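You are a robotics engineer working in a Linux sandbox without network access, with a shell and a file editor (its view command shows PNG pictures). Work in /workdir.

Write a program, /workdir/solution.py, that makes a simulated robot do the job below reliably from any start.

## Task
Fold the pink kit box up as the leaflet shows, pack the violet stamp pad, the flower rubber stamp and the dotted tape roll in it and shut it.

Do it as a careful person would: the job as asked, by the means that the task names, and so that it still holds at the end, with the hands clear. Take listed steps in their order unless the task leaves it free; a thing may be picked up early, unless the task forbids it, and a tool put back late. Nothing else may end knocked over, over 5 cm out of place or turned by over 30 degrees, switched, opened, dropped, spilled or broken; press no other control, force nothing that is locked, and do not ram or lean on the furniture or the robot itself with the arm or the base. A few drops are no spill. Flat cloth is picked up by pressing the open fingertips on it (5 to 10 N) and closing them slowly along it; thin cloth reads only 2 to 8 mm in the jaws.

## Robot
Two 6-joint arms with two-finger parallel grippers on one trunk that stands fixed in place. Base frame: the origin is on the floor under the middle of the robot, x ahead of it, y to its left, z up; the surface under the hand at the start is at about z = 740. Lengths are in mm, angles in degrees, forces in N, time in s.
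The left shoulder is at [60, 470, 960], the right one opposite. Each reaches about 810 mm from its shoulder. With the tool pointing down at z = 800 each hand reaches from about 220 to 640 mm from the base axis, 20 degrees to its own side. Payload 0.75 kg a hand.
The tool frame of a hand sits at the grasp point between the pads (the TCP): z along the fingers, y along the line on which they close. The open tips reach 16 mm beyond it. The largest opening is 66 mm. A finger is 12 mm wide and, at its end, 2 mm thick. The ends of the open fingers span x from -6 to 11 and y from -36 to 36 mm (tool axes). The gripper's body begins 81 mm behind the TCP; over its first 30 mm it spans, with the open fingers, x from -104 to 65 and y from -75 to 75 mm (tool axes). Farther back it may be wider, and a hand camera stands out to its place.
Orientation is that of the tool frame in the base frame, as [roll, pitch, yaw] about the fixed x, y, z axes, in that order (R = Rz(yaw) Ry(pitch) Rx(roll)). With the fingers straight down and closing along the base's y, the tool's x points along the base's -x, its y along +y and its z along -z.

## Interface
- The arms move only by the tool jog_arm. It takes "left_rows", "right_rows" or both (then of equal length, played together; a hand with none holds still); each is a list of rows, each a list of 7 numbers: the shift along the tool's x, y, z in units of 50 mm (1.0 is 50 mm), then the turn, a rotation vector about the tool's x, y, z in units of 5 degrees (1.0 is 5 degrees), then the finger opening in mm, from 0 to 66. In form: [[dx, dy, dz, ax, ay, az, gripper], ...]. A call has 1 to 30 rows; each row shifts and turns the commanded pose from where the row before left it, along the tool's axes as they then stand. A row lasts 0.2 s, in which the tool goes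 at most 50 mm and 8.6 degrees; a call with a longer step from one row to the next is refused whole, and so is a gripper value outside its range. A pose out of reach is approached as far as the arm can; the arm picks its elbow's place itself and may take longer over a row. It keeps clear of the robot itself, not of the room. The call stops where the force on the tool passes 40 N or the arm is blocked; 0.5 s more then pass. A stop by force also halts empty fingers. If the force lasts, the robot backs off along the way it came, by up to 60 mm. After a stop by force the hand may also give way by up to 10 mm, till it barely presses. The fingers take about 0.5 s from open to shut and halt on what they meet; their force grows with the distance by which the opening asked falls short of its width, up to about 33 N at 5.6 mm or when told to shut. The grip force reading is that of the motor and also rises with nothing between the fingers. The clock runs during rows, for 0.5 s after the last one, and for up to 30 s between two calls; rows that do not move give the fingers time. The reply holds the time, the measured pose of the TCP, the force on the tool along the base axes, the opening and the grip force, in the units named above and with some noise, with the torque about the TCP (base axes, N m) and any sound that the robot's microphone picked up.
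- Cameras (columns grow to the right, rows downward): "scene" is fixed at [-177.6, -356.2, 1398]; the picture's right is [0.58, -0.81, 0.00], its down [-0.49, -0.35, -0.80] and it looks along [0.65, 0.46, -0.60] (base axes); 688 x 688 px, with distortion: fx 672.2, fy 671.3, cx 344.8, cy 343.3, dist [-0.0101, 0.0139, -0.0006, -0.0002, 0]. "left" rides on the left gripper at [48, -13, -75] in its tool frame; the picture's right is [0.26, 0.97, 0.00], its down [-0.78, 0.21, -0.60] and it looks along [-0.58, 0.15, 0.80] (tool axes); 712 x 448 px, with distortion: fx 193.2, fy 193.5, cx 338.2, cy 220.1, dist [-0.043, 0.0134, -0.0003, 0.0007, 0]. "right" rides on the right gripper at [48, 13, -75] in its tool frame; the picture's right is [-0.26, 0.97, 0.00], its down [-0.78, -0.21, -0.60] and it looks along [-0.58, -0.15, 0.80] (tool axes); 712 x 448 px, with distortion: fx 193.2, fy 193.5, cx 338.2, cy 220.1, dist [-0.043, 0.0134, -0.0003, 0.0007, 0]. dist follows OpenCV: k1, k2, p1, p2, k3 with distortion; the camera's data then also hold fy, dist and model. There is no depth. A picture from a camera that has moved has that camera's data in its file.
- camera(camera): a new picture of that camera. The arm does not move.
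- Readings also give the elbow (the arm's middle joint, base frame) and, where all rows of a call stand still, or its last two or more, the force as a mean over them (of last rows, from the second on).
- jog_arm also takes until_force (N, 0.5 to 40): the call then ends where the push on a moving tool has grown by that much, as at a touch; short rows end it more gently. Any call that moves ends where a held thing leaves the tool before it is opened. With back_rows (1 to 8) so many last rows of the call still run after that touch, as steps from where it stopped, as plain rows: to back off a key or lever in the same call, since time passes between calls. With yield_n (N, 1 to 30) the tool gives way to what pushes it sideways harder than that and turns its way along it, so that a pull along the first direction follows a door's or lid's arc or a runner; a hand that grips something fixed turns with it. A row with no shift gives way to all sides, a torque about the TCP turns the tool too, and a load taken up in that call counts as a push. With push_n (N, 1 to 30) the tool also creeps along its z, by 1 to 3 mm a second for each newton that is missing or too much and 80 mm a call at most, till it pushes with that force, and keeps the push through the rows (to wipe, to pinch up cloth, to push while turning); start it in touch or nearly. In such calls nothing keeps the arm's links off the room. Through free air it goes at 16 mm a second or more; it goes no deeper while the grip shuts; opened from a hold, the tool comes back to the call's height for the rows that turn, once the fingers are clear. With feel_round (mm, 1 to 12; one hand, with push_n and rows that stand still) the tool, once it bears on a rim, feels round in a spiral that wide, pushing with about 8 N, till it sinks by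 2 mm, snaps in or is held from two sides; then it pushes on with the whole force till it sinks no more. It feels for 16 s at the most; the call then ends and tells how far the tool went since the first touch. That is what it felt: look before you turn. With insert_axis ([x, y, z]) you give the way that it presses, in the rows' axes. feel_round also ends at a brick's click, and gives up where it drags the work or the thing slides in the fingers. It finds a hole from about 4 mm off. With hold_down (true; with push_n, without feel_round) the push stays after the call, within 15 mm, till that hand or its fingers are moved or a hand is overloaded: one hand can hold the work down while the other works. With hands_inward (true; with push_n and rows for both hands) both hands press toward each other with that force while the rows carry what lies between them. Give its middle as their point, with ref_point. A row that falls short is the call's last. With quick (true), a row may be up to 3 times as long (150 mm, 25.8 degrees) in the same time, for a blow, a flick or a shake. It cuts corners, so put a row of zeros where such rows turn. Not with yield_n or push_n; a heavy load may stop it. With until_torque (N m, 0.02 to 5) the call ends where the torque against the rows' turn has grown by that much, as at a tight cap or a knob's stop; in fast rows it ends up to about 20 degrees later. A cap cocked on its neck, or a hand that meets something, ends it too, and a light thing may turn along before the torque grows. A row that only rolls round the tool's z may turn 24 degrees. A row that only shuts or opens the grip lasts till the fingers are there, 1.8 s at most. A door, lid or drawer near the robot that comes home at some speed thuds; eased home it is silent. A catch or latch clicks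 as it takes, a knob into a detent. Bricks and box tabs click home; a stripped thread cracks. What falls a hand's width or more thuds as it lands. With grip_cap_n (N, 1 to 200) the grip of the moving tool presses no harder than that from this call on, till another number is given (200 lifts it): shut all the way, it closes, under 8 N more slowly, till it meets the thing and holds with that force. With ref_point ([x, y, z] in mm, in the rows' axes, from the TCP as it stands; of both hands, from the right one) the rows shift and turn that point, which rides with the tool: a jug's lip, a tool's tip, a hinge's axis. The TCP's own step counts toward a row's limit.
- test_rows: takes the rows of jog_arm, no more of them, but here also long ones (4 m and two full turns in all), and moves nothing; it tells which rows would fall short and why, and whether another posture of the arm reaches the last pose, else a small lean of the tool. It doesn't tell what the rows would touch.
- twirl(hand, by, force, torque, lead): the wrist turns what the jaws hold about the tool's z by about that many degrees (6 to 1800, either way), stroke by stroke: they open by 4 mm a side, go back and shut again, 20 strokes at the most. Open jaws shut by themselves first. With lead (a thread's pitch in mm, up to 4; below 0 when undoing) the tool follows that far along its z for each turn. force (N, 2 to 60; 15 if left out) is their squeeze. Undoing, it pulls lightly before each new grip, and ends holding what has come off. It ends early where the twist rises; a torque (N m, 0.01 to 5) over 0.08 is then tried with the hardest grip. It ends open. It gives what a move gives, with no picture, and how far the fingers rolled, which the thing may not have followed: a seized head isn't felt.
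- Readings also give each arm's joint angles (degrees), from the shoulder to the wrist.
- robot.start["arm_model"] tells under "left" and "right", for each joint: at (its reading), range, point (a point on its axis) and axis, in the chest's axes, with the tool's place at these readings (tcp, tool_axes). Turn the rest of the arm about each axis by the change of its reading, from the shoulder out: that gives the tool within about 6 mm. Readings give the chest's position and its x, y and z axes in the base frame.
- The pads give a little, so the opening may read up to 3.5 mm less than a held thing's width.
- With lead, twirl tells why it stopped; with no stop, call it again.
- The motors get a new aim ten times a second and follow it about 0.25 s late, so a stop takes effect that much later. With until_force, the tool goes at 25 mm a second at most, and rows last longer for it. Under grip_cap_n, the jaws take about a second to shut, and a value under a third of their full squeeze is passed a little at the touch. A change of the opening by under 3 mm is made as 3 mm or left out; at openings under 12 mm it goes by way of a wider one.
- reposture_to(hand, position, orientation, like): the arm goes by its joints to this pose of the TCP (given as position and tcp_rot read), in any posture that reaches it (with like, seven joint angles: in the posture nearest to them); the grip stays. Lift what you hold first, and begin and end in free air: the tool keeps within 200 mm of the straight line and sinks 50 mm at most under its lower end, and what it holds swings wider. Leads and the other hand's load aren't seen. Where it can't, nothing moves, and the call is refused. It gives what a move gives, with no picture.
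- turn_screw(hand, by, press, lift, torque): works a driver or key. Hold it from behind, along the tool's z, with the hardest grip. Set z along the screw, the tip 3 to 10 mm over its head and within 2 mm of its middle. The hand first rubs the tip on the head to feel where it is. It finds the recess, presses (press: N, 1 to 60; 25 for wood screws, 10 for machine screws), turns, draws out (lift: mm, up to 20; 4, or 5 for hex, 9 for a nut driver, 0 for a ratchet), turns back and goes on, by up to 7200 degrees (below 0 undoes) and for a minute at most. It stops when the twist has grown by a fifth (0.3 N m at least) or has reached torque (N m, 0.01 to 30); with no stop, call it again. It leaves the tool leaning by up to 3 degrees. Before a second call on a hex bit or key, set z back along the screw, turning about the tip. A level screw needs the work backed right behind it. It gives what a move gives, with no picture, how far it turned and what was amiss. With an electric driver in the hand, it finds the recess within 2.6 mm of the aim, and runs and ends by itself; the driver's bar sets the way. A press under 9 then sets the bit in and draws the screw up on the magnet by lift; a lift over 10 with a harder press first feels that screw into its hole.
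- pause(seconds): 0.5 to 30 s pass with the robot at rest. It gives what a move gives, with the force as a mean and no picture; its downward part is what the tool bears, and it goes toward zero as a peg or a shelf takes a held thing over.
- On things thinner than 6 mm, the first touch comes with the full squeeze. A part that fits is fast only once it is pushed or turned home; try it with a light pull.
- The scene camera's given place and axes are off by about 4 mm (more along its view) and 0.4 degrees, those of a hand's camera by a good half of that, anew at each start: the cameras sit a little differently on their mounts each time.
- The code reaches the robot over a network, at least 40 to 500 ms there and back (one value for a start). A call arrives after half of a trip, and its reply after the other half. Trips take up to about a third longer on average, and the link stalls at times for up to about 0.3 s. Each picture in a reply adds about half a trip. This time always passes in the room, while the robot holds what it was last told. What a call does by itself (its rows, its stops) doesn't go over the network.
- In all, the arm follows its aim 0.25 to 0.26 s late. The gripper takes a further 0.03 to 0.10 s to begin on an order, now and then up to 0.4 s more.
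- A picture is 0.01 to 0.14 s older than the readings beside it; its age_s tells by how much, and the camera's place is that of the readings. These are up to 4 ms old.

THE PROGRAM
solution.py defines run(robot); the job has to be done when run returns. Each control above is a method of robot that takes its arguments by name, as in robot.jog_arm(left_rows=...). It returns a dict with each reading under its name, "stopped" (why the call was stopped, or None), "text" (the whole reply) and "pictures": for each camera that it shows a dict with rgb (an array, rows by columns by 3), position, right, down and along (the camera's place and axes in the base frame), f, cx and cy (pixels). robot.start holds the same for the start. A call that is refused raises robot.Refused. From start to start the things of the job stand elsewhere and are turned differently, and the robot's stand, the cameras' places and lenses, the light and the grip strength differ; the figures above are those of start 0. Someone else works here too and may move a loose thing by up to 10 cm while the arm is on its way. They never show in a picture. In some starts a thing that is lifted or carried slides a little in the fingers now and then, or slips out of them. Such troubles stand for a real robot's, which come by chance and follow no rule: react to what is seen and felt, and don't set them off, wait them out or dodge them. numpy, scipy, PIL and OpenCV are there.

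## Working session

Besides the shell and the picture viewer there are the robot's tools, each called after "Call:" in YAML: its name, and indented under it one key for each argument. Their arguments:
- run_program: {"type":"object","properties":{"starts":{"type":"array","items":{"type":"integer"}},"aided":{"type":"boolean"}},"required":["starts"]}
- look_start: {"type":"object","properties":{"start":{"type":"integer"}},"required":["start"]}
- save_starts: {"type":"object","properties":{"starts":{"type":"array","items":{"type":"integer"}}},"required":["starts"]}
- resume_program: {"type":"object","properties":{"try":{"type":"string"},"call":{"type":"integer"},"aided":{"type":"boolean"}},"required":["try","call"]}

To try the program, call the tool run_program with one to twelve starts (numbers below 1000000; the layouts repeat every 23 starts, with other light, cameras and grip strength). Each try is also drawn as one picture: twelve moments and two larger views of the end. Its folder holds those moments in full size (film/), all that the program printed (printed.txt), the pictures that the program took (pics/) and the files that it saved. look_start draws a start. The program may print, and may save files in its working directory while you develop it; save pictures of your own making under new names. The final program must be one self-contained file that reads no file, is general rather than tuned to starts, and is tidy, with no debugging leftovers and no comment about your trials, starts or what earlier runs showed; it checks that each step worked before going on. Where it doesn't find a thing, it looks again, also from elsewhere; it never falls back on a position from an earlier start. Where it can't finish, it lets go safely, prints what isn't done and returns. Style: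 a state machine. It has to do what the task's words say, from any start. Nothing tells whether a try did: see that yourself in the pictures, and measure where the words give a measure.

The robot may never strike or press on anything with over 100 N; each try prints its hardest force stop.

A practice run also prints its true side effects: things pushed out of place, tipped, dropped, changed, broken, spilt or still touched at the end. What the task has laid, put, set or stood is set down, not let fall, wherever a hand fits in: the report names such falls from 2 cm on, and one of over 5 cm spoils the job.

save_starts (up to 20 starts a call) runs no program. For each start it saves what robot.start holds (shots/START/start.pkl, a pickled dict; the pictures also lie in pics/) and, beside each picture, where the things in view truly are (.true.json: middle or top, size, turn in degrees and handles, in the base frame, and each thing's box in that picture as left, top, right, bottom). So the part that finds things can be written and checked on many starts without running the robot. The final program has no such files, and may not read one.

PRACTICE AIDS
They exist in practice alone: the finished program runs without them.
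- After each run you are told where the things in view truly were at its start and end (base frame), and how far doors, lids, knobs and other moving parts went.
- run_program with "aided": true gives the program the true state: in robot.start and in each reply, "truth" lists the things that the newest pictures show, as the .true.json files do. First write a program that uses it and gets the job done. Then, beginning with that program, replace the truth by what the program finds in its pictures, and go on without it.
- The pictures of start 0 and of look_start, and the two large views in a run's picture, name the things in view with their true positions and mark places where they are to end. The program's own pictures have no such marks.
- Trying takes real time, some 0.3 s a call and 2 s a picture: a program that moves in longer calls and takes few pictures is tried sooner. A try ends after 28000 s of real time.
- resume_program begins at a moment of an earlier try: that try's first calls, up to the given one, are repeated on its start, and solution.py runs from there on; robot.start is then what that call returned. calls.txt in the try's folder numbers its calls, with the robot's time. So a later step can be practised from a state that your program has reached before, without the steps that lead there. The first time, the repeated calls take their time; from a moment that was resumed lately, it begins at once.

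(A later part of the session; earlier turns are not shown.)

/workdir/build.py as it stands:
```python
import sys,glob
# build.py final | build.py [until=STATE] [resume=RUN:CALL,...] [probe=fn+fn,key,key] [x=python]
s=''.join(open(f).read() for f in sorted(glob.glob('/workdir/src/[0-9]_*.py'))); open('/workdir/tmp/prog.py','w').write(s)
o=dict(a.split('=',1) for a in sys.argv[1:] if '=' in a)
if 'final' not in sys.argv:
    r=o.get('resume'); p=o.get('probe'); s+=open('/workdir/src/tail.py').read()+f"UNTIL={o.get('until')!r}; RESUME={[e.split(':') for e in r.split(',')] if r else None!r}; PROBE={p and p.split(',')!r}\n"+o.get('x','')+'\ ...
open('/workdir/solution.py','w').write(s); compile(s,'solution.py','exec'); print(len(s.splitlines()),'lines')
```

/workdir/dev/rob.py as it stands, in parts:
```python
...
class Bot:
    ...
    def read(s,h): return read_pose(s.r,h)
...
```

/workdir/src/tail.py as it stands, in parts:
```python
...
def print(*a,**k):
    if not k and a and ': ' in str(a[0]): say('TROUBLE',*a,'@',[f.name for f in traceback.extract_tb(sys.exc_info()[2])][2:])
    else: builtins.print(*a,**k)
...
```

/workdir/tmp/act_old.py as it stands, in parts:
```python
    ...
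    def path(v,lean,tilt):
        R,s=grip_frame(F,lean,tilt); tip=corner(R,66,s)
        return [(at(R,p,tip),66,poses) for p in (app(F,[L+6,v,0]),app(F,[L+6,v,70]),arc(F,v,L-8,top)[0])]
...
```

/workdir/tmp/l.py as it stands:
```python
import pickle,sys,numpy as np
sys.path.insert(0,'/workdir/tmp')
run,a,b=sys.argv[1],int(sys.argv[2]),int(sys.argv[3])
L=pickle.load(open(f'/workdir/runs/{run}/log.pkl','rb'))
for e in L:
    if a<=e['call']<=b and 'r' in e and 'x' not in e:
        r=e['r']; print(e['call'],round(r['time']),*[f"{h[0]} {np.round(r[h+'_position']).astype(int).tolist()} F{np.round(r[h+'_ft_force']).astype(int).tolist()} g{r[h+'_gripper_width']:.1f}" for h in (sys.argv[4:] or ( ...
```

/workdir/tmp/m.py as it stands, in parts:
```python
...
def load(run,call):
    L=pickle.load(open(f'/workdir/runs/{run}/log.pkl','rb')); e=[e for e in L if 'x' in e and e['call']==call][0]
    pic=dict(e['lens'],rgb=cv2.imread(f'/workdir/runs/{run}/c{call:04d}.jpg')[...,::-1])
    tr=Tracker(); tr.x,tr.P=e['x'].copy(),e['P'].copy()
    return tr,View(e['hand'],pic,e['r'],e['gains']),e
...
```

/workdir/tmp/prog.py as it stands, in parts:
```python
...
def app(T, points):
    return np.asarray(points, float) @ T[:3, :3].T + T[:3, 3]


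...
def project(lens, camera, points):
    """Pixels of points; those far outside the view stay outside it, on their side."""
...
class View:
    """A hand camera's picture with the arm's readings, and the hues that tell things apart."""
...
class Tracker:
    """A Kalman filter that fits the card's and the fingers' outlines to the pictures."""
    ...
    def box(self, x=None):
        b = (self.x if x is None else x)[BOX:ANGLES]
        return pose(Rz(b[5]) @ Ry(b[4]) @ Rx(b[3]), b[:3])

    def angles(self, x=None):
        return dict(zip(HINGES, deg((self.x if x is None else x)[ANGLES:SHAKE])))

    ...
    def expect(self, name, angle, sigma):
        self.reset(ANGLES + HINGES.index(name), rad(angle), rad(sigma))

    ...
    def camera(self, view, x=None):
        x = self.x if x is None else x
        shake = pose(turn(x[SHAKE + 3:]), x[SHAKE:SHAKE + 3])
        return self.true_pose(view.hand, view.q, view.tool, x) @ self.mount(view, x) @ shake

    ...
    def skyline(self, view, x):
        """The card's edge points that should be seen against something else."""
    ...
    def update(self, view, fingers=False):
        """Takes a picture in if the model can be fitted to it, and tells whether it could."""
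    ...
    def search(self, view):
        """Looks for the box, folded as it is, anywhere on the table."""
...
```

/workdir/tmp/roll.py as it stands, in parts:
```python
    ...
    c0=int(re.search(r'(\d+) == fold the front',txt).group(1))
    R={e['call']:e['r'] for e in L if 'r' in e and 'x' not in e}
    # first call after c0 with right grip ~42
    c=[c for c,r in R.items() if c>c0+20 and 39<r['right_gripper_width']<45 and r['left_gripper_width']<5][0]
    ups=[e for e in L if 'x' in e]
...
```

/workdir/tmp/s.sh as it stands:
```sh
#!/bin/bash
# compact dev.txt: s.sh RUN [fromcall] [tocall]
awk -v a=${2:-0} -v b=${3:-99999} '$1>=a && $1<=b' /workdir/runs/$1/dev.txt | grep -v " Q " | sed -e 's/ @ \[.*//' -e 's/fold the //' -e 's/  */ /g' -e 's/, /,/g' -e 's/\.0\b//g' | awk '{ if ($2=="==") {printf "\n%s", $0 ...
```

```bash
cd /workdir; python3 build.py >/dev/null; cat > tmp/lidtest.py <<'E'
import sys,pickle,glob,numpy as np,cv2
sys.path.insert(0,'/workdir/tmp')
from prog import *
def view_of(run,e):
    lens=dict(e['lens']); lens['rgb']=cv2.imread(f'{run}/c{e["call"]:04d}.jpg')[...,::-1]
    return View(e['hand'],lens,e['r'],e['gains'])
cases=[]
for run in sorted(glob.glob('/workdir/runs/05[3-9]*')+glob.glob('/workdir/runs/06*')):
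    try: L=pickle.load(open(run+'/log.pkl','rb'))
    except Exception: continue
    E=[e for e in L if 'x' in e and e['truth'].get('lid',{}).get('now',0)>70 and e['truth'].get('back wall',{}).get('now',0)>80 and e['hand']=='right' and e['r']['right_position'][2]>900]
    for a,b in zip(E[::2],E[1::2]): cases.append((run,a,b))
def trial(fn,label):
    out=[]
    for run,a,b in cases:
        tr=Tracker(); tr.x,tr.P=a['x'].copy(),a['P'].copy(); V=[view_of(run,a),view_of(run,b)]
        tr.postures['right']=V[0].q
        fn(tr,V); A=tr.angles(); t=b['truth']
        out.append((180-A['lid']-A['back wall'],180-t['lid']['now']-t['back wall']['now'],A['back wall'],V[0].fit,V[1].fit))
    out=np.array(out); d=out[:,0]-out[:,1]
    print(label,'bias %.1f sd %.1f'%(d.mean(),d.std()),' '.join(f'{m:.0f}/{t:.0f}' for m,t,*_ in out),'fit',out[:,3:].mean().round(2))
def plain(tr,V):
    for v in V: tr.update(v)
def mk(bs,ls,flap=True):
    def f(tr,V):
        tr.expect('back wall',87.5,bs); tr.expect('lid',90,ls)
        if flap:
            tr.expect('flap',90,1)
            for n in 'left wing','right wing': tr.expect(n,91,1)
            for n in 'left back ear','right back ear': tr.expect(n,89.5,1)
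        for v in V: tr.update(v)
    return f
if __name__=='__main__':
    trial(plain,'plain'); trial(mk(.5,4,False),'b.5'); trial(mk(.5,4),'b.5+flap')
E
python3 tmp/lidtest.py
```

```text
plain bias 3.6 sd 1.4 1/-3 3/-2 2/-1 3/0 0/-3 2/-2 2/-3 5/-3 2/-2 3/1 6/5 0/-2 3/-1 1/-2 2/-2 fit 0.49
b.5 bias 3.4 sd 1.3 3/-3 2/-2 3/-1 3/0 0/-3 2/-2 0/-3 3/-3 1/-2 3/1 6/5 3/-2 3/-1 0/-2 1/-2 fit 0.47
b.5+flap bias 3.5 sd 1.3 3/-3 2/-2 3/-1 3/0 1/-3 2/-2 0/-3 3/-3 1/-2 3/1 6/5 3/-2 3/-1 0/-2 1/-2 fit 0.47
```

```bash
cd /workdir; python3 - <<'E'
s=open('tmp/lidtest.py').read()
s=s.replace("""    for a,b in zip(E[::2],E[1::2]): cases.append((run,a,b))""","""    R={e['call']:e['r'] for e in L if 'r' in e and 'x' not in e}
    for a,b in zip(E[::2],E[1::2]):
        c=max(k for k in range(a['call']) if k not in R and k>0); a=dict(a,call=c,r=R[c-1]); cases.append((run,a,b))""")
open('tmp/lidtest.py','w').write(s)
E
python3 tmp/lidtest.py
```

```text
plain bias 4.1 sd 1.6 2/-3 2/-2 3/-1 3/0 1/-3 1/-2 0/-3 6/-3 2/-2 7/1 7/5 0/-2 5/-1 1/-2 2/-2 fit 0.84
b.5 bias 3.2 sd 1.3 -0/-3 2/-2 1/-1 2/0 1/-3 1/-2 -0/-3 3/-3 1/-2 7/1 6/5 2/-2 2/-1 1/-2 1/-2 fit 0.84
b.5+flap bias 3.3 sd 1.4 -0/-3 2/-2 1/-1 2/0 1/-3 1/-2 -0/-3 3/-3 1/-2 7/1 6/5 2/-2 2/-1 1/-2 1/-2 fit 0.84
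```

```bash
cd /workdir; cat > tmp/lidv.py <<'E'
from lidtest import *
ims=[]
for k in (int(a) for a in sys.argv[1:]):
    run,a,b=cases[k]; tr=Tracker(); tr.x,tr.P=a['x'].copy(),a['P'].copy(); V=[view_of(run,a),view_of(run,b)]; tr.postures['right']=V[0].q
    mk(.5,4)(tr,V); row=[]
    for v in V:
        c=project(v.lens,tr.camera(v),app(tr.box(),[0,0,30])); x0,y0=int(c[0]-80),int(c[1]-80); S=3
        im=cv2.resize(np.ascontiguousarray(v.lens['rgb'][y0:y0+160,x0:x0+160,::-1]),None,fx=S,fy=S,interpolation=cv2.INTER_CUBIC)
        pts=tr.skyline(v,tr.x)[1]
        for p in pts: cv2.circle(im,(int((p[0]-x0+.5)*S),int((p[1]-y0+.5)*S)),1,(255,0,0),-1)
        row.append(im)
    ims.append(np.vstack(row))
cv2.imwrite('/workdir/tmp/v.png',np.hstack(ims))
E
cd tmp; python3 lidv.py 9 10 11
```

```text
(no output)
```

View /workdir/tmp/v.png

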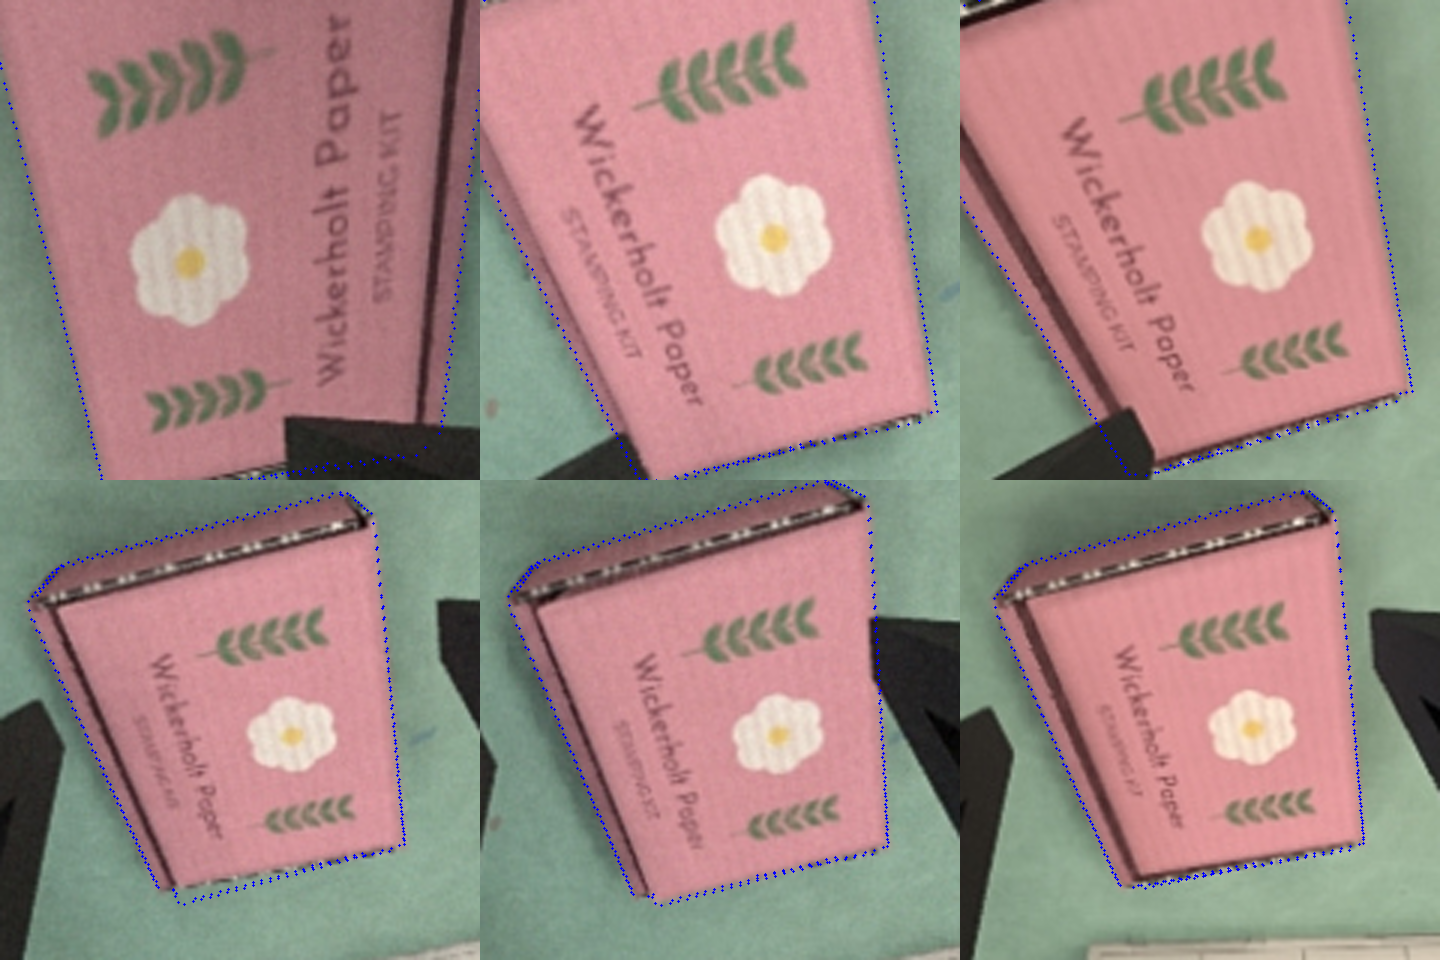

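```bash
cd /workdir; python3 - <<'E'
import pickle,glob,re
for run in sorted(glob.glob('runs/059*')):
    L=pickle.load(open(run+'/log.pkl','rb')); out=[]
    for e in L:
        if 'r' in e and 'x' not in e:
            for l in e['r']['text'].splitlines():
                if 'out of reach' in l: out.append(f"{e['call']}{l[0]}:{re.search(r'\(row \d+: (.{12})',l).group(1)}{re.findall(r'short by ([\d.]+)',l)[-1:]}")
    q2=max((e['r']['left_joint angles'][1],e['call']) for e in L if 'r' in e)
    print(run,q2,out[:8])
E
sed -n 1,130p src/5_move.py
```

```text
runs/059_start10 (61.7, 853) []
runs/059_start12 (58.3, 367) []
runs/059_start13 (59.0, 984) []
runs/059_start14 (59.1, 765) []
runs/059_start17 (57.1, 541) []
runs/059_start18 (67.6, 954) []
runs/059_start19 (63.5, 805) []
runs/059_start20 (71.9, 838) ["834l:joint 2 at i['22.0']"]
runs/059_start21 (57.5, 775) []
runs/059_start22 (59.5, 114) []
runs/059_start8 (69.0, 818) []
runs/059_start9 (59.3, 594) []
# ---------------------------------------------------------------- moving the items

CARRY_GRIP = 14


def search_region(rig):
    return (distance_to(~rig.table.top) > 24) & (PLAN[..., 0] < 700) & (PLAN[..., 1] < 380)


def sight_item(rig, item, view, reach):
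    """Looks for the item within so many mm of where it was, and tells whether it is there."""
    region = search_region(rig)
    if item.place is not None:
        region = region & (norm(PLAN - item.place[:2], axis=-1) < reach)
    share, place, size = item.find(view, rig.tracker.camera(view), rig.table, region)
    if share > .3:
        item.place, item.size = place, size
    return share > .3


def find_items(rig, items):
    """Looks over the table, from one place after another, until each of the items has been seen."""
    spots = [item.place[:2] for item in items if item.place is not None][:1]
    spots += [(470, -220), (340, -220), (560, -200), rig.tracker.box()[:2, 3], (320, 60), (520, 60), (420, 250)]
    for x, y in spots:
        view = look_down(rig, 'right' if y < 100 else 'left', np.array([x, y, TABLE]), [0, 1, 0], 300)
        items = [item for item in items if not sight_item(rig, item, view, 2000)]
        if not items:
            return
    raise Trouble(f'the {items[0].name} is not to be found')


def to_neighbours(rig, item):
    """A plan of the distance to the other items."""
    return distance_to(on_plan([other.footprint() for other in rig.items
                                if other is not item and other.place is not None]))


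def plan_carry(rig, item, goal, yaws, height):
    """The hand, grasp and path that take the item to the goal (a place) at one of the yaws."""
    poses, room, (length, width, _) = rig.tracker.poses(), to_neighbours(rig, item), item.size
    turns = range(0, 360, 30 if item.is_round and length == width else 90 if length == width else 180)
    opening = min(width + 18, 66)

    def carry(hand, twist, tilt, yaw):
        start = item.pose() @ pose(Rz(rad(twist)))
        R = Ry(rad(tilt)) @ fingers_down([0, 1])
        tip = lowest_tip(R, opening)
        grasp = at(R, [(R @ (tip - [2.5, 0, TIP - 7]))[0], 0, 3 + floor_under(rig, item.place)], tip)
        end = flat_pose(goal[0], goal[1], yaw, TABLE + floor_under(rig, goal) - floor_under(rig, item.place))
        return [T @ grasp for T in (start, up(start, height), up(end, height), end)]

    def rating(hand, *option):
        pick, lifted, over, put = carry(hand, *option)
        tips = [app(T, [(x, y * (w / 2 + 6), 0) for x in (-7, 12) for y in (-1, 1)])
                for T, w in ((pick, opening), (put, width + 10))]
        mark = min(plan_value(room, np.concatenate(tips)[:, :2]).min() / 10 - .4, 1.06)
        swung = deg(norm(turn_of(pick[:3, :3].T @ put[:3, :3])))
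        way = [between(lifted, over, t) for t in (0, .25, .5, .75, 1)]
        path = [(T, opening, poses) for T in (pick, *way)] + [(put, width + 10, poses)]
        return min(mark, rate(rig, hand, path, fingers_clear=True)) if swung < 130 else -9
    hand, *option = choose(product(HANDS, turns, (0, -15, 15, -30, 30), yaws), rating,
                           lambda hand, twist, tilt, yaw: abs(tilt) / 100 + .15 * (hand == 'left'),
                           'carry the ' + item.name)
    return hand, opening, carry(hand, *option)


def floor_under(rig, place):
    return 2 * HALF * bool(plan_value(np.float32(on_plan(outlines(rig.tracker.poses()))), [place[:2]])[0] > .5)


def move_item(rig, item, goal, yaws, height):
    """Picks the item up, carries it the given height over the table and sets it down at the goal."""
    hand, opening, (pick, lifted, over, put) = plan_carry(rig, item, goal, yaws, height)
    for _ in range(4):
        looked_with, place = hand, item.place
        travel(rig, hand, pick @ pose(p=[-25, 0, -70]), 66)
        if not sight_item(rig, item, rig.snap(hand), 130):
            raise Trouble(f'the {item.name} is not where it was')
        hand, opening, (pick, lifted, over, put) = plan_carry(rig, item, goal, yaws, height)
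        if hand == looked_with and norm(item.place[:2] - place[:2]) < 20:
            break
    else:
        raise Trouble(f'the {item.name} is not seen clearly')
    if deg(norm(turn_of(rig.aim(hand)[:3, :3].T @ pick[:3, :3]))) > 40:
        travel(rig, hand, up(pick, 60), 66)
    rig.go(hand, up(pick, item.size[2] + 8), grip=opening, free=True)
    rig.go(hand, pick, step=6)
    if rig.miss(hand)[2] > 6:
        raise Trouble(f'a finger came down on the {item.name}')
    rig.jaws(hand, 0, rows=7, cap=CARRY_GRIP)
    item.set_down = False

    def holds():
        return -7 < rig.opening(hand) - item.size[1] < 4

    def release(T):
        rig.go(hand, up(T, -1.5), step=4)
        rig.jaws(hand, item.size[1] + 11)
        rig.go(hand, up(T, 10), up(T, 60))
    try:
        for T, step in (lifted, 10), (over, 18), (up(put, 14), 10):
            if not holds():
                raise Trouble(f'the {item.name} is not in the fingers')
            rig.go(hand, T, step=step, free=T is over)
        rig.settle(hand, 1)
    except Trouble:
        if holds():
            rig.go(hand, up(rig.aim(hand), lifted[2, 3] - rig.aim(hand)[2, 3]), lifted, up(pick, 14))
            release(pick)
        raise
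    item.place, item.set_down = np.array([*goal[:2], yaw_of(put @ inv(pick) @ item.pose())]), holds()
    release(put)


def is_packed(rig, item):
    """Whether the item was set down in the box, clear of where the wings, the flap and the other items go."""
    corners = app(inv(rig.tracker.box()), item.footprint())
    x, y = corners[:, 0], corners[:, 1]
    in_slot = abs(x.mean() - item.slot[0]) < 7 and np.abs(x).max() < 82
    return item.set_down and in_slot and -54 < y.min() and y.max() < 62


# ---------------------------------------------------------------- moving the blank

MIDDLE = np.array([0, 58., 0])      # of the flat blank
# where the base lies for the work on each part, and how far off it may be along x and y
STATIONS = {'right side': (390, 110, 12, 25), 'left side': (404, 110, 10, 30), 'back ears': (395, 110, 20, 25),
            'front': (390, -70, 14, 28), 'lid': (397, -85, 13, 35)}
DRAG_SPOTS = [('lid', 0, 150), ('inner wall', 0, -150), ('base', 0, 0), ('lid', 0, 220), ('front wall', 0, -95),
```

```bash
cd /workdir; sed -n 130,250p src/5_move.py; W=1500 tmp/s.sh 059_start13 | head -6; W=1500 tmp/s.sh 059_start18 | grep "== front"
```

```text
DRAG_SPOTS = [('lid', 0, 150), ('inner wall', 0, -150), ('base', 0, 0), ('lid', 0, 220), ('front wall', 0, -95),
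              *[(panel, x * way, y) for way in (-1, 1)
                for panel, x, y in (('lid', 70, 150), ('lid', 70, 220), ('front wall', 70, -95))],
              ('right side', 118, 0), ('left side', -118, 0)]


def station(part):
    """The box's pose for the work on a part: square to the robot."""
    return flat_pose(*STATIONS[part][:2], 0, TABLE + HALF)


def slid(A, B, t):
    """The pose part of the way from A to B, turning about the blank's middle."""
    return at(between(A, B, t)[:3, :3], app(A, MIDDLE) * (1 - t) + app(B, MIDDLE) * t, MIDDLE)


def trail(rig, poses):
    """The cells of the plan that the card passes over on its way through the poses."""
    shapes = outlines(panel_poses(np.eye(4), rig.tracker.angles()))
    way = [slid(A, B, t) for A, B in zip(poses, poses[1:]) for t in np.linspace(0, 1, 5)]
    return on_plan([app(T, points) for T in way for points in shapes])


def route(rig, goal):
    """The poses by which the box goes to the goal; a long turn is made in stages, where there is room."""
    box = rig.tracker.box()
    yaw = yaw_of(box)
    if abs(yaw) < 48:
        return [box, goal]
    others = rig.table.taken | ~rig.table.top & (PLAN[..., 0] > rig.table.edge + 100)
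    others = distance_to(others & (to_neighbours(rig, None) > 25)) < 12

    def staged(x, y, whole):
        yaws = np.linspace(whole, 0, int(abs(whole) / 40) + 2)[:-1]
        return [box, *[at(Rz(rad(a)), [x, y, box[2, 3]], MIDDLE) for a in yaws], goal]
    options = product(np.arange(rig.table.edge + 70, 470, 25), range(-60, 181, 40), (yaw, yaw - 360 * np.sign(yaw)))
    way = staged(*min(options, key=lambda o: (trail(rig, staged(*o)) & others).sum() + abs(o[2]) / 10
                      + abs(o[0] - 400) / 4 + norm(app(box, MIDDLE)[:2] - o[:2]) / 10))
    return way if norm(way[1][:3, 3] - box[:3, 3]) > 30 else [box] + way[2:]


def clear_the_way(rig, poses):
    """Sets aside the items that the card or the hands would meet from here until the front wall is up."""
    front = station('front')
    busy = trail(rig, poses + [station('left side')][:int(rig.angle('left side') < 45)])
    if rig.angle('front wall') < 20:
        lane = [(-95, 100), (-95, -190), (-30, -200), (-30, -330), (30, -330), (30, -200), (95, -190), (95, 100)]
        busy |= on_plan([app(front, np.c_[lane, np.zeros(8)])])
    room = distance_to(busy)
    for _ in range(6):
        due = [item for item in rig.items if plan_value(room, item.footprint()[:, :2]).min() < 14]
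        if not due:
            return
        item = due[0]
        blocked = (rig.table.taken & (to_neighbours(rig, None) > 25)) | ~rig.table.top
        spare = np.min([room - 18, to_neighbours(rig, item) - 28, distance_to(blocked) - 16], 0) - item.radius()
        score = np.minimum(spare, 8) * 25 - norm(PLAN - [front[0, 3] + 130, -310], axis=-1)
        score -= 5 * np.maximum(norm(PLAN - shoulder('right')[:2], axis=-1) - 580, 0)
        goal = PLAN[np.unravel_index(score.argmax(), score.shape)]
        rig.table.taken &= distance_to(on_plan([item.footprint()])) > 25
        move_item(rig, item, goal, range(0, 360, 45), 45 if rig.angle('left side') < 10 else 70)
        find_items(rig, [item])
    raise Trouble('there is no room for the items')


def drag(rig, goal):
    """Slides the box to the goal with a fingertip of each hand pressed on it."""
    box, tip, force = rig.tracker.box(), np.array([11, 0, TIP]), 8
    spots = [(x, y, HALF) for panel, x, y in DRAG_SPOTS if all(abs(rig.angle(n)) < 6 for n in lineage(panel))]

    def fingertip(hand, place):
        tilt = np.clip((norm((place - shoulder(hand))[:2]) - 480) / 5.5, 8, 42)
        return pointing(bearing(hand, place), tilt), place, tip

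    def rating(*pair):
        ends = np.array([app(T, pair) for T in (box, slid(box, goal, .5), goal)])
        marks = [rate(rig, hand, [(at(*fingertip(hand, p)), 8, None) for p in ends[:, i]])
                 for i, hand in enumerate(HANDS)]
        return min(*marks, (ends[:, 0, 1] - ends[:, 1, 1]).min() / 60 - 2, (ends[..., 0].min() - rig.table.edge) / 30)
    pair = choose(product(spots, spots), rating,
                  lambda a, b: (spots.index(a) + spots.index(b)) / 100, 'slide the box')
    for hand, spot in zip(HANDS, pair):
        travel(rig, hand, up(at(*fingertip(hand, app(rig.tracker.box(), spot))), 30), 8)
        rig.see(hand, 2)
        touch(rig, hand, *fingertip(hand, app(rig.tracker.box(), spot)), force)
    box = rig.tracker.box()
    tracks, rows = {}, int(norm(app(goal, pair) - app(box, pair), axis=1).max() / 8) + 3
    for hand in HANDS:
        spot = app(inv(box) @ rig.aim(hand), tip)
        way = [app(slid(box, goal, t), spot) for t in np.linspace(0, 1, rows)]
        tracks[hand] = [(rig.joints(hand, at(*fingertip(hand, b))), 8, force * (DOWN + .35 * unit(b - a)))
                        for a, b in zip(way, way[1:])]
    rig.play(tracks)
    rig.tracker.place(goal)
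    rig.tracker.loosen(6)
    for hand in HANDS:
        unhold(rig, hand)


def bring_to(rig, part):
    """Brings the box to the station for a part, unless it is near enough."""
    goal, slack = station(part), STATIONS[part][2:]
    for attempt in range(12):
        box = rig.tracker.box()
        off = goal[:3, 3] - box[:3, 3]
        if (np.abs(off[:2]) < slack).all() and abs(yaw_of(box)) < 5:
            return
        way = route(rig, goal)
        if not attempt and rig.angle('front wall') < 20:
            find_items(rig, rig.items)
            clear_the_way(rig, way)
        if len(way) == 2:           # the card slips a little under the fingertips, so go past the goal
            way[1] = flat_pose(*(goal[:2, 3] + .13 * off[:2]), -.1 * yaw_of(box), box[2, 3])
        drag(rig, way[1])
        park(rig, 'right')
        inspect(rig, 'left', [MIDDLE[:2]], 1, 330)
    raise Trouble('the box does not come to its place')



0 == survey 0 | [441,205,147] (428,183,145)
39 == place the blank 81 |41 item? stamp pad 0.37 [ 352. -170. 94.] 17 ([335,-175,748],166,0) |57 moved stamp pad None [ 496. -364.] |73 moved tape roll None [ 592. -324.] | [418,193,148] (413,182,147) | [445,23,144] (438,15,144) | [471,-8,143] (464,-16,142) | [458,2,166] (451,-5,166) | [435,7,-167] (429,1,-169) | [425,6,-150] (420,0,-151) | [408,1,-126] (404,-4,-128) | [395,-24,-127] (389,-31,-128) | [389,-52,-114] (385,-59,-116) | [384,-64,-93] (380,-69,-94) | [397,-73,-76] (392,-78,-77) | [390,-92,-49] (385,-98,-50) |386 TROUBLE place the blank: the box does not come to its place
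387 == place the blank 647 | [397,-97,-34] (390,-104,-35) | [408,121,-1] (404,116,-2) | [390,110,0] (386,105,-1)
471 == right side 780 | [390,110,0] rs -0/0 |493 pry | [388,113,0] rs 10/10 |529 sweep 135 | [388,112,0] rs 81/79.7
533 == left side 928 | [387,113,0] ls -0/0 |539 item? rubber stamp 0.14 [ 642. -251. 56.] 19 ([636,-261,749],45,0) | [408,110,0] (403,106,0) |585 pry | [414,111,0] ls 13/13.9 |592 item? rubber stamp 0.12 [ 643. -252. 55.] 19 ([636,-261,749],45,0) | [404,111,0] (399,106,0) |651 sweep 134 | [404,111,0] ls 84/82
442 == front 1017 | [402,-58,-2] wt -2/-0 |464 pry | [402,-49,-2] wt 10/12.7 |489 TROUBLE front: the inner wall is not down
499 == front 1138 |503 fit right 0.64 | [398,-53,-3] fw 54/51.5 iw 57/48.7 |506 fit left 0.67 |512 fit right 0.56 |530 TROUBLE front: the inner wall is not down
540 == front 1225 | [382,-53,-3] fw 56/51.6 iw 66/60.3 |547 fit left 0.64 |553 fit right 0.3 |597 heard: click,click | [372,-59,-4] fw 94/89.5 iw 97/97.7
```

```bash
cd /workdir; python3 tmp/l.py 059_start18 468 490 | cut -c1-110; echo; python3 tmp/l.py 059_start18 513 531 | cut -c1-110; echo; python3 tmp/l.py 059_start18 556 600 | cut -c1-110;  W=900 tmp/s.sh 059_start18 | grep "ear\|side"
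```

```text
468 1064 l [292, 403, 1020] F[1, 0, -1] g12.2 r [411, -208, 907] F[10, 8, -1] g64.8
470 1071 l [307, -30, 845] F[-4, 9, 2] g34.2 r [411, -208, 907] F[8, 5, 0] g64.8
471 1072 l [306, -29, 821] F[0, -1, 4] g34.2 r [411, -208, 907] F[8, 6, -2] g64.8
473 1074 l [303, -40, 772] F[-4, 8, 4] g34.2 r [410, -209, 907] F[6, 5, 0] g64.8
474 1076 l [306, -40, 773] F[-4, 5, 3] g2.2 r [410, -209, 907] F[6, 5, -1] g64.8
475 1076 l [306, -40, 772] F[3, -8, 17] g2.2 r [410, -209, 907] F[6, 5, 0] g64.8
476 1080 l [306, -40, 772] F[2, -6, 20] g2.2 r [404, -246, 857] F[8, 3, -3] g0.0
477 1081 l [306, -40, 772] F[2, -6, 19] g2.2 r [404, -247, 788] F[-7, -1, 5] g0.0
479 1083 l [306, -40, 772] F[1, -5, 19] g2.2 r [408, -250, 759] F[-7, 0, 5] g0.0
480 1090 l [306, -39, 772] F[1, -4, 20] g2.2 r [405, -120, 825] F[9, 5, -4] g0.0
481 1096 l [306, -39, 772] F[0, -3, 19] g2.2 r [410, -118, 798] F[-8, -8, 6] g45.4
482 1099 l [307, -39, 772] F[0, -4, 20] g2.2 r [410, -111, 789] F[-6, -6, 8] g34.2
483 1100 l [307, -39, 772] F[0, -2, 20] g2.2 r [407, -111, 775] F[5, 8, 0] g25.6
484 1104 l [306, -39, 772] F[1, -4, 19] g2.2 r [406, -115, 777] F[9, 13, -5] g20.5
485 1106 l [306, -39, 772] F[1, -3, 20] g2.2 r [406, -115, 775] F[4, 8, 15] g20.2
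486 1110 l [306, -39, 772] F[0, -3, 20] g2.2 r [405, -116, 777] F[7, 12, -5] g19.4
487 1112 l [306, -39, 772] F[0, -3, 18] g2.2 r [405, -116, 775] F[-1, 4, 16] g19.1
488 1115 l [306, -39, 772] F[0, -2, 20] g2.2 r [405, -117, 778] F[7, 11, -4] g16.6
489 1117 l [306, -39, 771] F[1, -3, 20] g2.2 r [406, -118, 776] F[-1, 2, 16] g16.6
490 1118 l [306, -39, 771] F[0, -3, 20] g2.2 r [405, -118, 776] F[8, 9, -3] g16.2

513 1164 l [304, -39, 769] F[3, -7, 16] g2.2 r [406, -181, 818] F[2, 2, 4] g51.8
514 1167 l [304, -39, 769] F[2, -6, 17] g2.2 r [407, -146, 815] F[-8, -6, 2] g47.2
515 1169 l [305, -39, 769] F[3, -5, 17] g2.2 r [412, -125, 802] F[-7, -6, 4] g47.5
516 1172 l [304, -39, 769] F[2, -5, 16] g2.2 r [412, -122, 797] F[-8, -8, 10] g41.4
517 1173 l [305, -39, 769] F[2, -5, 17] g2.2 r [412, -121, 796] F[-8, -9, 18] g40.0
518 1176 l [301, -39, 767] F[-1, -2, 16] g3.2 r [397, -129, 806] F[8, 13, -11] g48.6
519 1177 l [300, -40, 768] F[6, -11, 4] g2.9 r [397, -129, 806] F[7, 12, -10] g48.6
520 1179 l [302, -38, 770] F[4, -8, 6] g2.2 r [406, -125, 796] F[-9, -8, 3] g47.9
521 1181 l [303, -38, 770] F[3, -6, 6] g2.2 r [408, -123, 793] F[-10, -9, 7] g46.4
522 1184 l [303, -37, 770] F[3, -7, 5] g2.2 r [409, -121, 790] F[-9, -9, 12] g46.4
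523 1186 l [303, -37, 770] F[4, -6, 7] g2.2 r [409, -119, 788] F[-8, -7, 7] g45.4
524 1188 l [303, -37, 770] F[5, -7, 7] g2.2 r [408, -113, 784] F[4, 8, 6] g44.6
525 1191 l [299, -38, 769] F[3, -7, 6] g2.2 r [403, -114, 783] F[8, 16, -3] g43.2
526 1193 l [299, -38, 770] F[2, -6, 5] g2.5 r [404, -114, 780] F[-3, 6, 13] g42.8
527 1197 l [297, -39, 769] F[2, -6, 6] g2.2 r [401, -115, 781] F[7, 15, -4] g41.4
528 1199 l [297, -39, 769] F[2, -5, 6] g2.5 r [402, -116, 777] F[-2, 6, 11] g41.0
529 1203 l [293, -40, 769] F[0, -6, 7] g2.2 r [400, -116, 776] F[7, 16, -8] g40.0
530 1205 l [293, -40, 769] F[0, -5, 6] g2.2 r [400, -117, 773] F[0, 9, 8] g38.5
531 1206 l [293, -40, 769] F[0, -5, 6] g2.2 r [399, -117, 773] F[8, 10, -6] g38.2

556 1256 l [291, -39, 772] F[-3, 3, 20] g2.2 r [401, -126, 799] F[-5, -10, 11] g45.7
557 1258 l [292, -39, 772] F[-3, 3, 20] g2.2 r [402, -121, 800] F[-8, -11, 19] g40.0
558 1260 l [291, -39, 770] F[-1, -2, 18] g2.2 r [396, -133, 804] F[8, 7, -1] g46.4
559 1261 l [290, -39, 771] F[5, -10, 8] g2.2 r [396, -133, 804] F[6, 6, -2] g46.4
560 1263 l [290, -39, 773] F[4, -8, 11] g2.2 r [398, -124, 796] F[-5, -8, 10] g43.6
561 1265 l [290, -39, 772] F[4, -6, 9] g2.2 r [399, -120, 795] F[-7, -8, 16] g40.0
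562 1267 l [289, -37, 771] F[2, -4, 9] g2.2 r [391, -130, 802] F[6, 7, -4] g46.8
563 1268 l [290, -37, 770] F[-5, 8, 19] g2.2 r [391, -130, 803] F[6, 7, -2] g46.8
564 1270 l [291, -37, 771] F[-7, 10, 23] g2.2 r [396, -123, 794] F[-6, -8, 8] g43.9
565 1273 l [292, -37, 771] F[-5, 9, 22] g2.2 r [397, -120, 792] F[-4, -5, 13] g39.6
566 1275 l [292, -37, 771] F[-4, 8, 22] g2.2 r [397, -119, 790] F[-7, -8, 16] g37.1
567 1278 l [290, -38, 769] F[-2, 5, 18] g2.5 r [391, -132, 805] F[7, 8, -3] g45.0
568 1279 l [288, -38, 770] F[5, -10, 7] g2.2 r [391, -133, 805] F[6, 7, -3] g45.0
569 1281 l [290, -38, 772] F[4, -8, 8] g2.2 r [396, -122, 794] F[-7, -7, 7] g45.0
570 1283 l [290, -38, 772] F[5, -8, 8] g2.5 r [397, -119, 792] F[-7, -7, 12] g38.9
571 1285 l [290, -38, 772] F[4, -7, 8] g2.5 r [397, -118, 791] F[-8, -7, 19] g34.9
572 1288 l [288, -36, 770] F[2, -4, 8] g2.2 r [390, -132, 804] F[7, 7, -3] g46.1
573 1288 l [289, -36, 768] F[-6, 10, 20] g2.5 r [390, -132, 804] F[7, 7, -2] g46.1
574 1290 l [290, -36, 768] F[-5, 10, 22] g2.2 r [394, -122, 792] F[-6, -6, 4] g43.2
575 1292 l [290, -36, 769] F[-5, 9, 22] g2.2 r [395, -120, 787] F[-5, -5, 5] g38.2
576 1295 l [290, -36, 769] F[-4, 7, 20] g2.2 r [395, -120, 781] F[-6, -4, 5] g30.6
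577 1297 l [290, -36, 768] F[-4, 6, 20] g2.2 r [394, -120, 781] F[-6, -5, 3] g31.0
578 1299 l [289, -37, 767] F[-5, 5, 19] g2.9 r [393, -117, 770] F[7, 10, -3] g25.2
579 1302 l [288, -38, 766] F[-4, 3, 17] g3.2 r [391, -124, 771] F[9, 13, -6] g8.6
580 1304 l [288, -38, 767] F[-4, 4, 18] g2.9 r [392, -125, 769] F[4, 6, 8] g8.6
581 1305 l [289, -41, 769] F[-1, -2, -8] g2.2 r [391, -129, 764] F[2, 4, 4] g8.6
582 1306 l [295, -40, 773] F[1, -1, -5] g30.2 r [390, -131, 762] F[1, 2, 3] g8.6
583 1308 l [295, -38, 827] F[1, -1, -4] g30.2 r [390, -131, 762] F[1, 2, 4] g8.3
584 1311 l [296, -39, 828] F[1, -2, -5] g30.2 r [389, -132, 759] F[-2, -1, 14] g9.0
585 1312 l [296, -39, 828] F[2, -2, -5] g30.2 r [390, -133, 760] F[2, 2, 10] g8.6
586 1314 l [296, -39, 829] F[1, -3, -5] g30.2 r [391, -135, 760] F[-5, -3, 9] g25.2
587 1315 l [296, -39, 829] F[2, -2, -4] g30.2 r [391, -130, 826] F[-1, -1, -4] g25.9
588 1317 l [295, -37, 869] F[0, 0, -6] g30.2 r [391, -129, 828] F[0, -1, -5] g25.9
589 1322 l [296, 400, 1023] F[6, -4, 3] g30.2 r [392, -128, 829] F[1, 0, -4] g25.9
590 1323 l [296, 401, 1023] F[5, -4, 2] g30.2 r [390, -129, 823] F[-2, -1, 2] g0.0
591 1324 l [296, 401, 1023] F[5, -3, 0] g30.2 r [392, -128, 818] F[2, 1, 4] g0.0
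592 1325 l [296, 401, 1023] F[5, -3, 1] g30.2 r [392, -127, 816] F[2, 2, 3] g0.0
593 1325 l [296, 401, 1022] F[6, -3, 1] g30.2 r [392, -127, 814] F[1, 1, 4] g0.0
594 1326 l [296, 401, 1022] F[5, -2, 1] g30.2 r [392, -127, 813] F[2, 1, 3] g0.0
595 1327 l [296, 401, 1023] F[5, -3, 2] g30.2 r [392, -127, 810] F[2, 1, 4] g0.0
596 1328 l [296, 401, 1023] F[4, -3, 2] g30.2 r [392, -127, 810] F[2, 2, 5] g0.0
597 1329 l [296, 401, 1022] F[5, -4, 1] g30.2 r [392, -127, 809] F[3, 2, 19] g0.0
598 1330 l [296, 401, 1022] F[4, -1, 1] g30.2 r [392, -127, 812] F[2, 3, -4] g0.0
599 1331 l [296, 401, 1022] F[3, -3, 0] g30.2 r [390, -127, 830] F[-1, 0, -5] g0.0
600 1332 l [296, 401, 1022] F[4, -2, 0] g30.2 r [390, -128, 871] F[0, -1, -5] g0.0
101 == right side 184 | [390,106,0] rs -0/0 |123 pry | [378,106,1] rs 9/9.2 |144 pry | [369,105,1] rs 14/14.8 | [387,107,0] (396,110,-2) |207 sweep 135 | [386,110,0] rs 80/79.6
211 == left side 408 | [386,110,0] ls -1/-0 | [403,111,0] (411,112,-1) |261 pry | [408,111,0] ls 12/13.8 |277 fit left 0.7 |295 sweep 134 | [409,111,0] ls 83/81.3
299 == right back ear 596 | [410,111,0] rbe -0/-0 rs 80/79.4 | [410,112,0] rbe 86/87.9 rs 81/79.8
327 == left back ear 688 | [410,112,0] lbe -0/-1 ls 82/81.3 | [409,111,0] lbe 88/87.8 ls 83/81.5
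355 == right front ear 776 | [411,113,0] rfe 1/-0 rs 78/79.8 |361 item? stamp pad 0.26 [453. 213. 183.] 17 ([595,-175,748],33,0) |389 fit left 0.65 | [400,-59,-1] (406,-60,-3) | [401,-56,-1] rfe 75/76.6 rs 82/80.1
414 == left front ear 926 |416 fit right 0.65 | [401,-56,-1] lfe 1/-0.9 ls 83/81.3 |427 fit right 0.65 | [401,-58,-2] lfe 84/87.4 ls 87/81.8
540 == front 1225 | [382,-53,-3] fw 56/51.6 iw 66/60.3 |547 fit left 0.64 |553 fit right 0.3 |597 heard: click,click | [372,-59,-4] fw 94/89.5 iw 97/97.7
```

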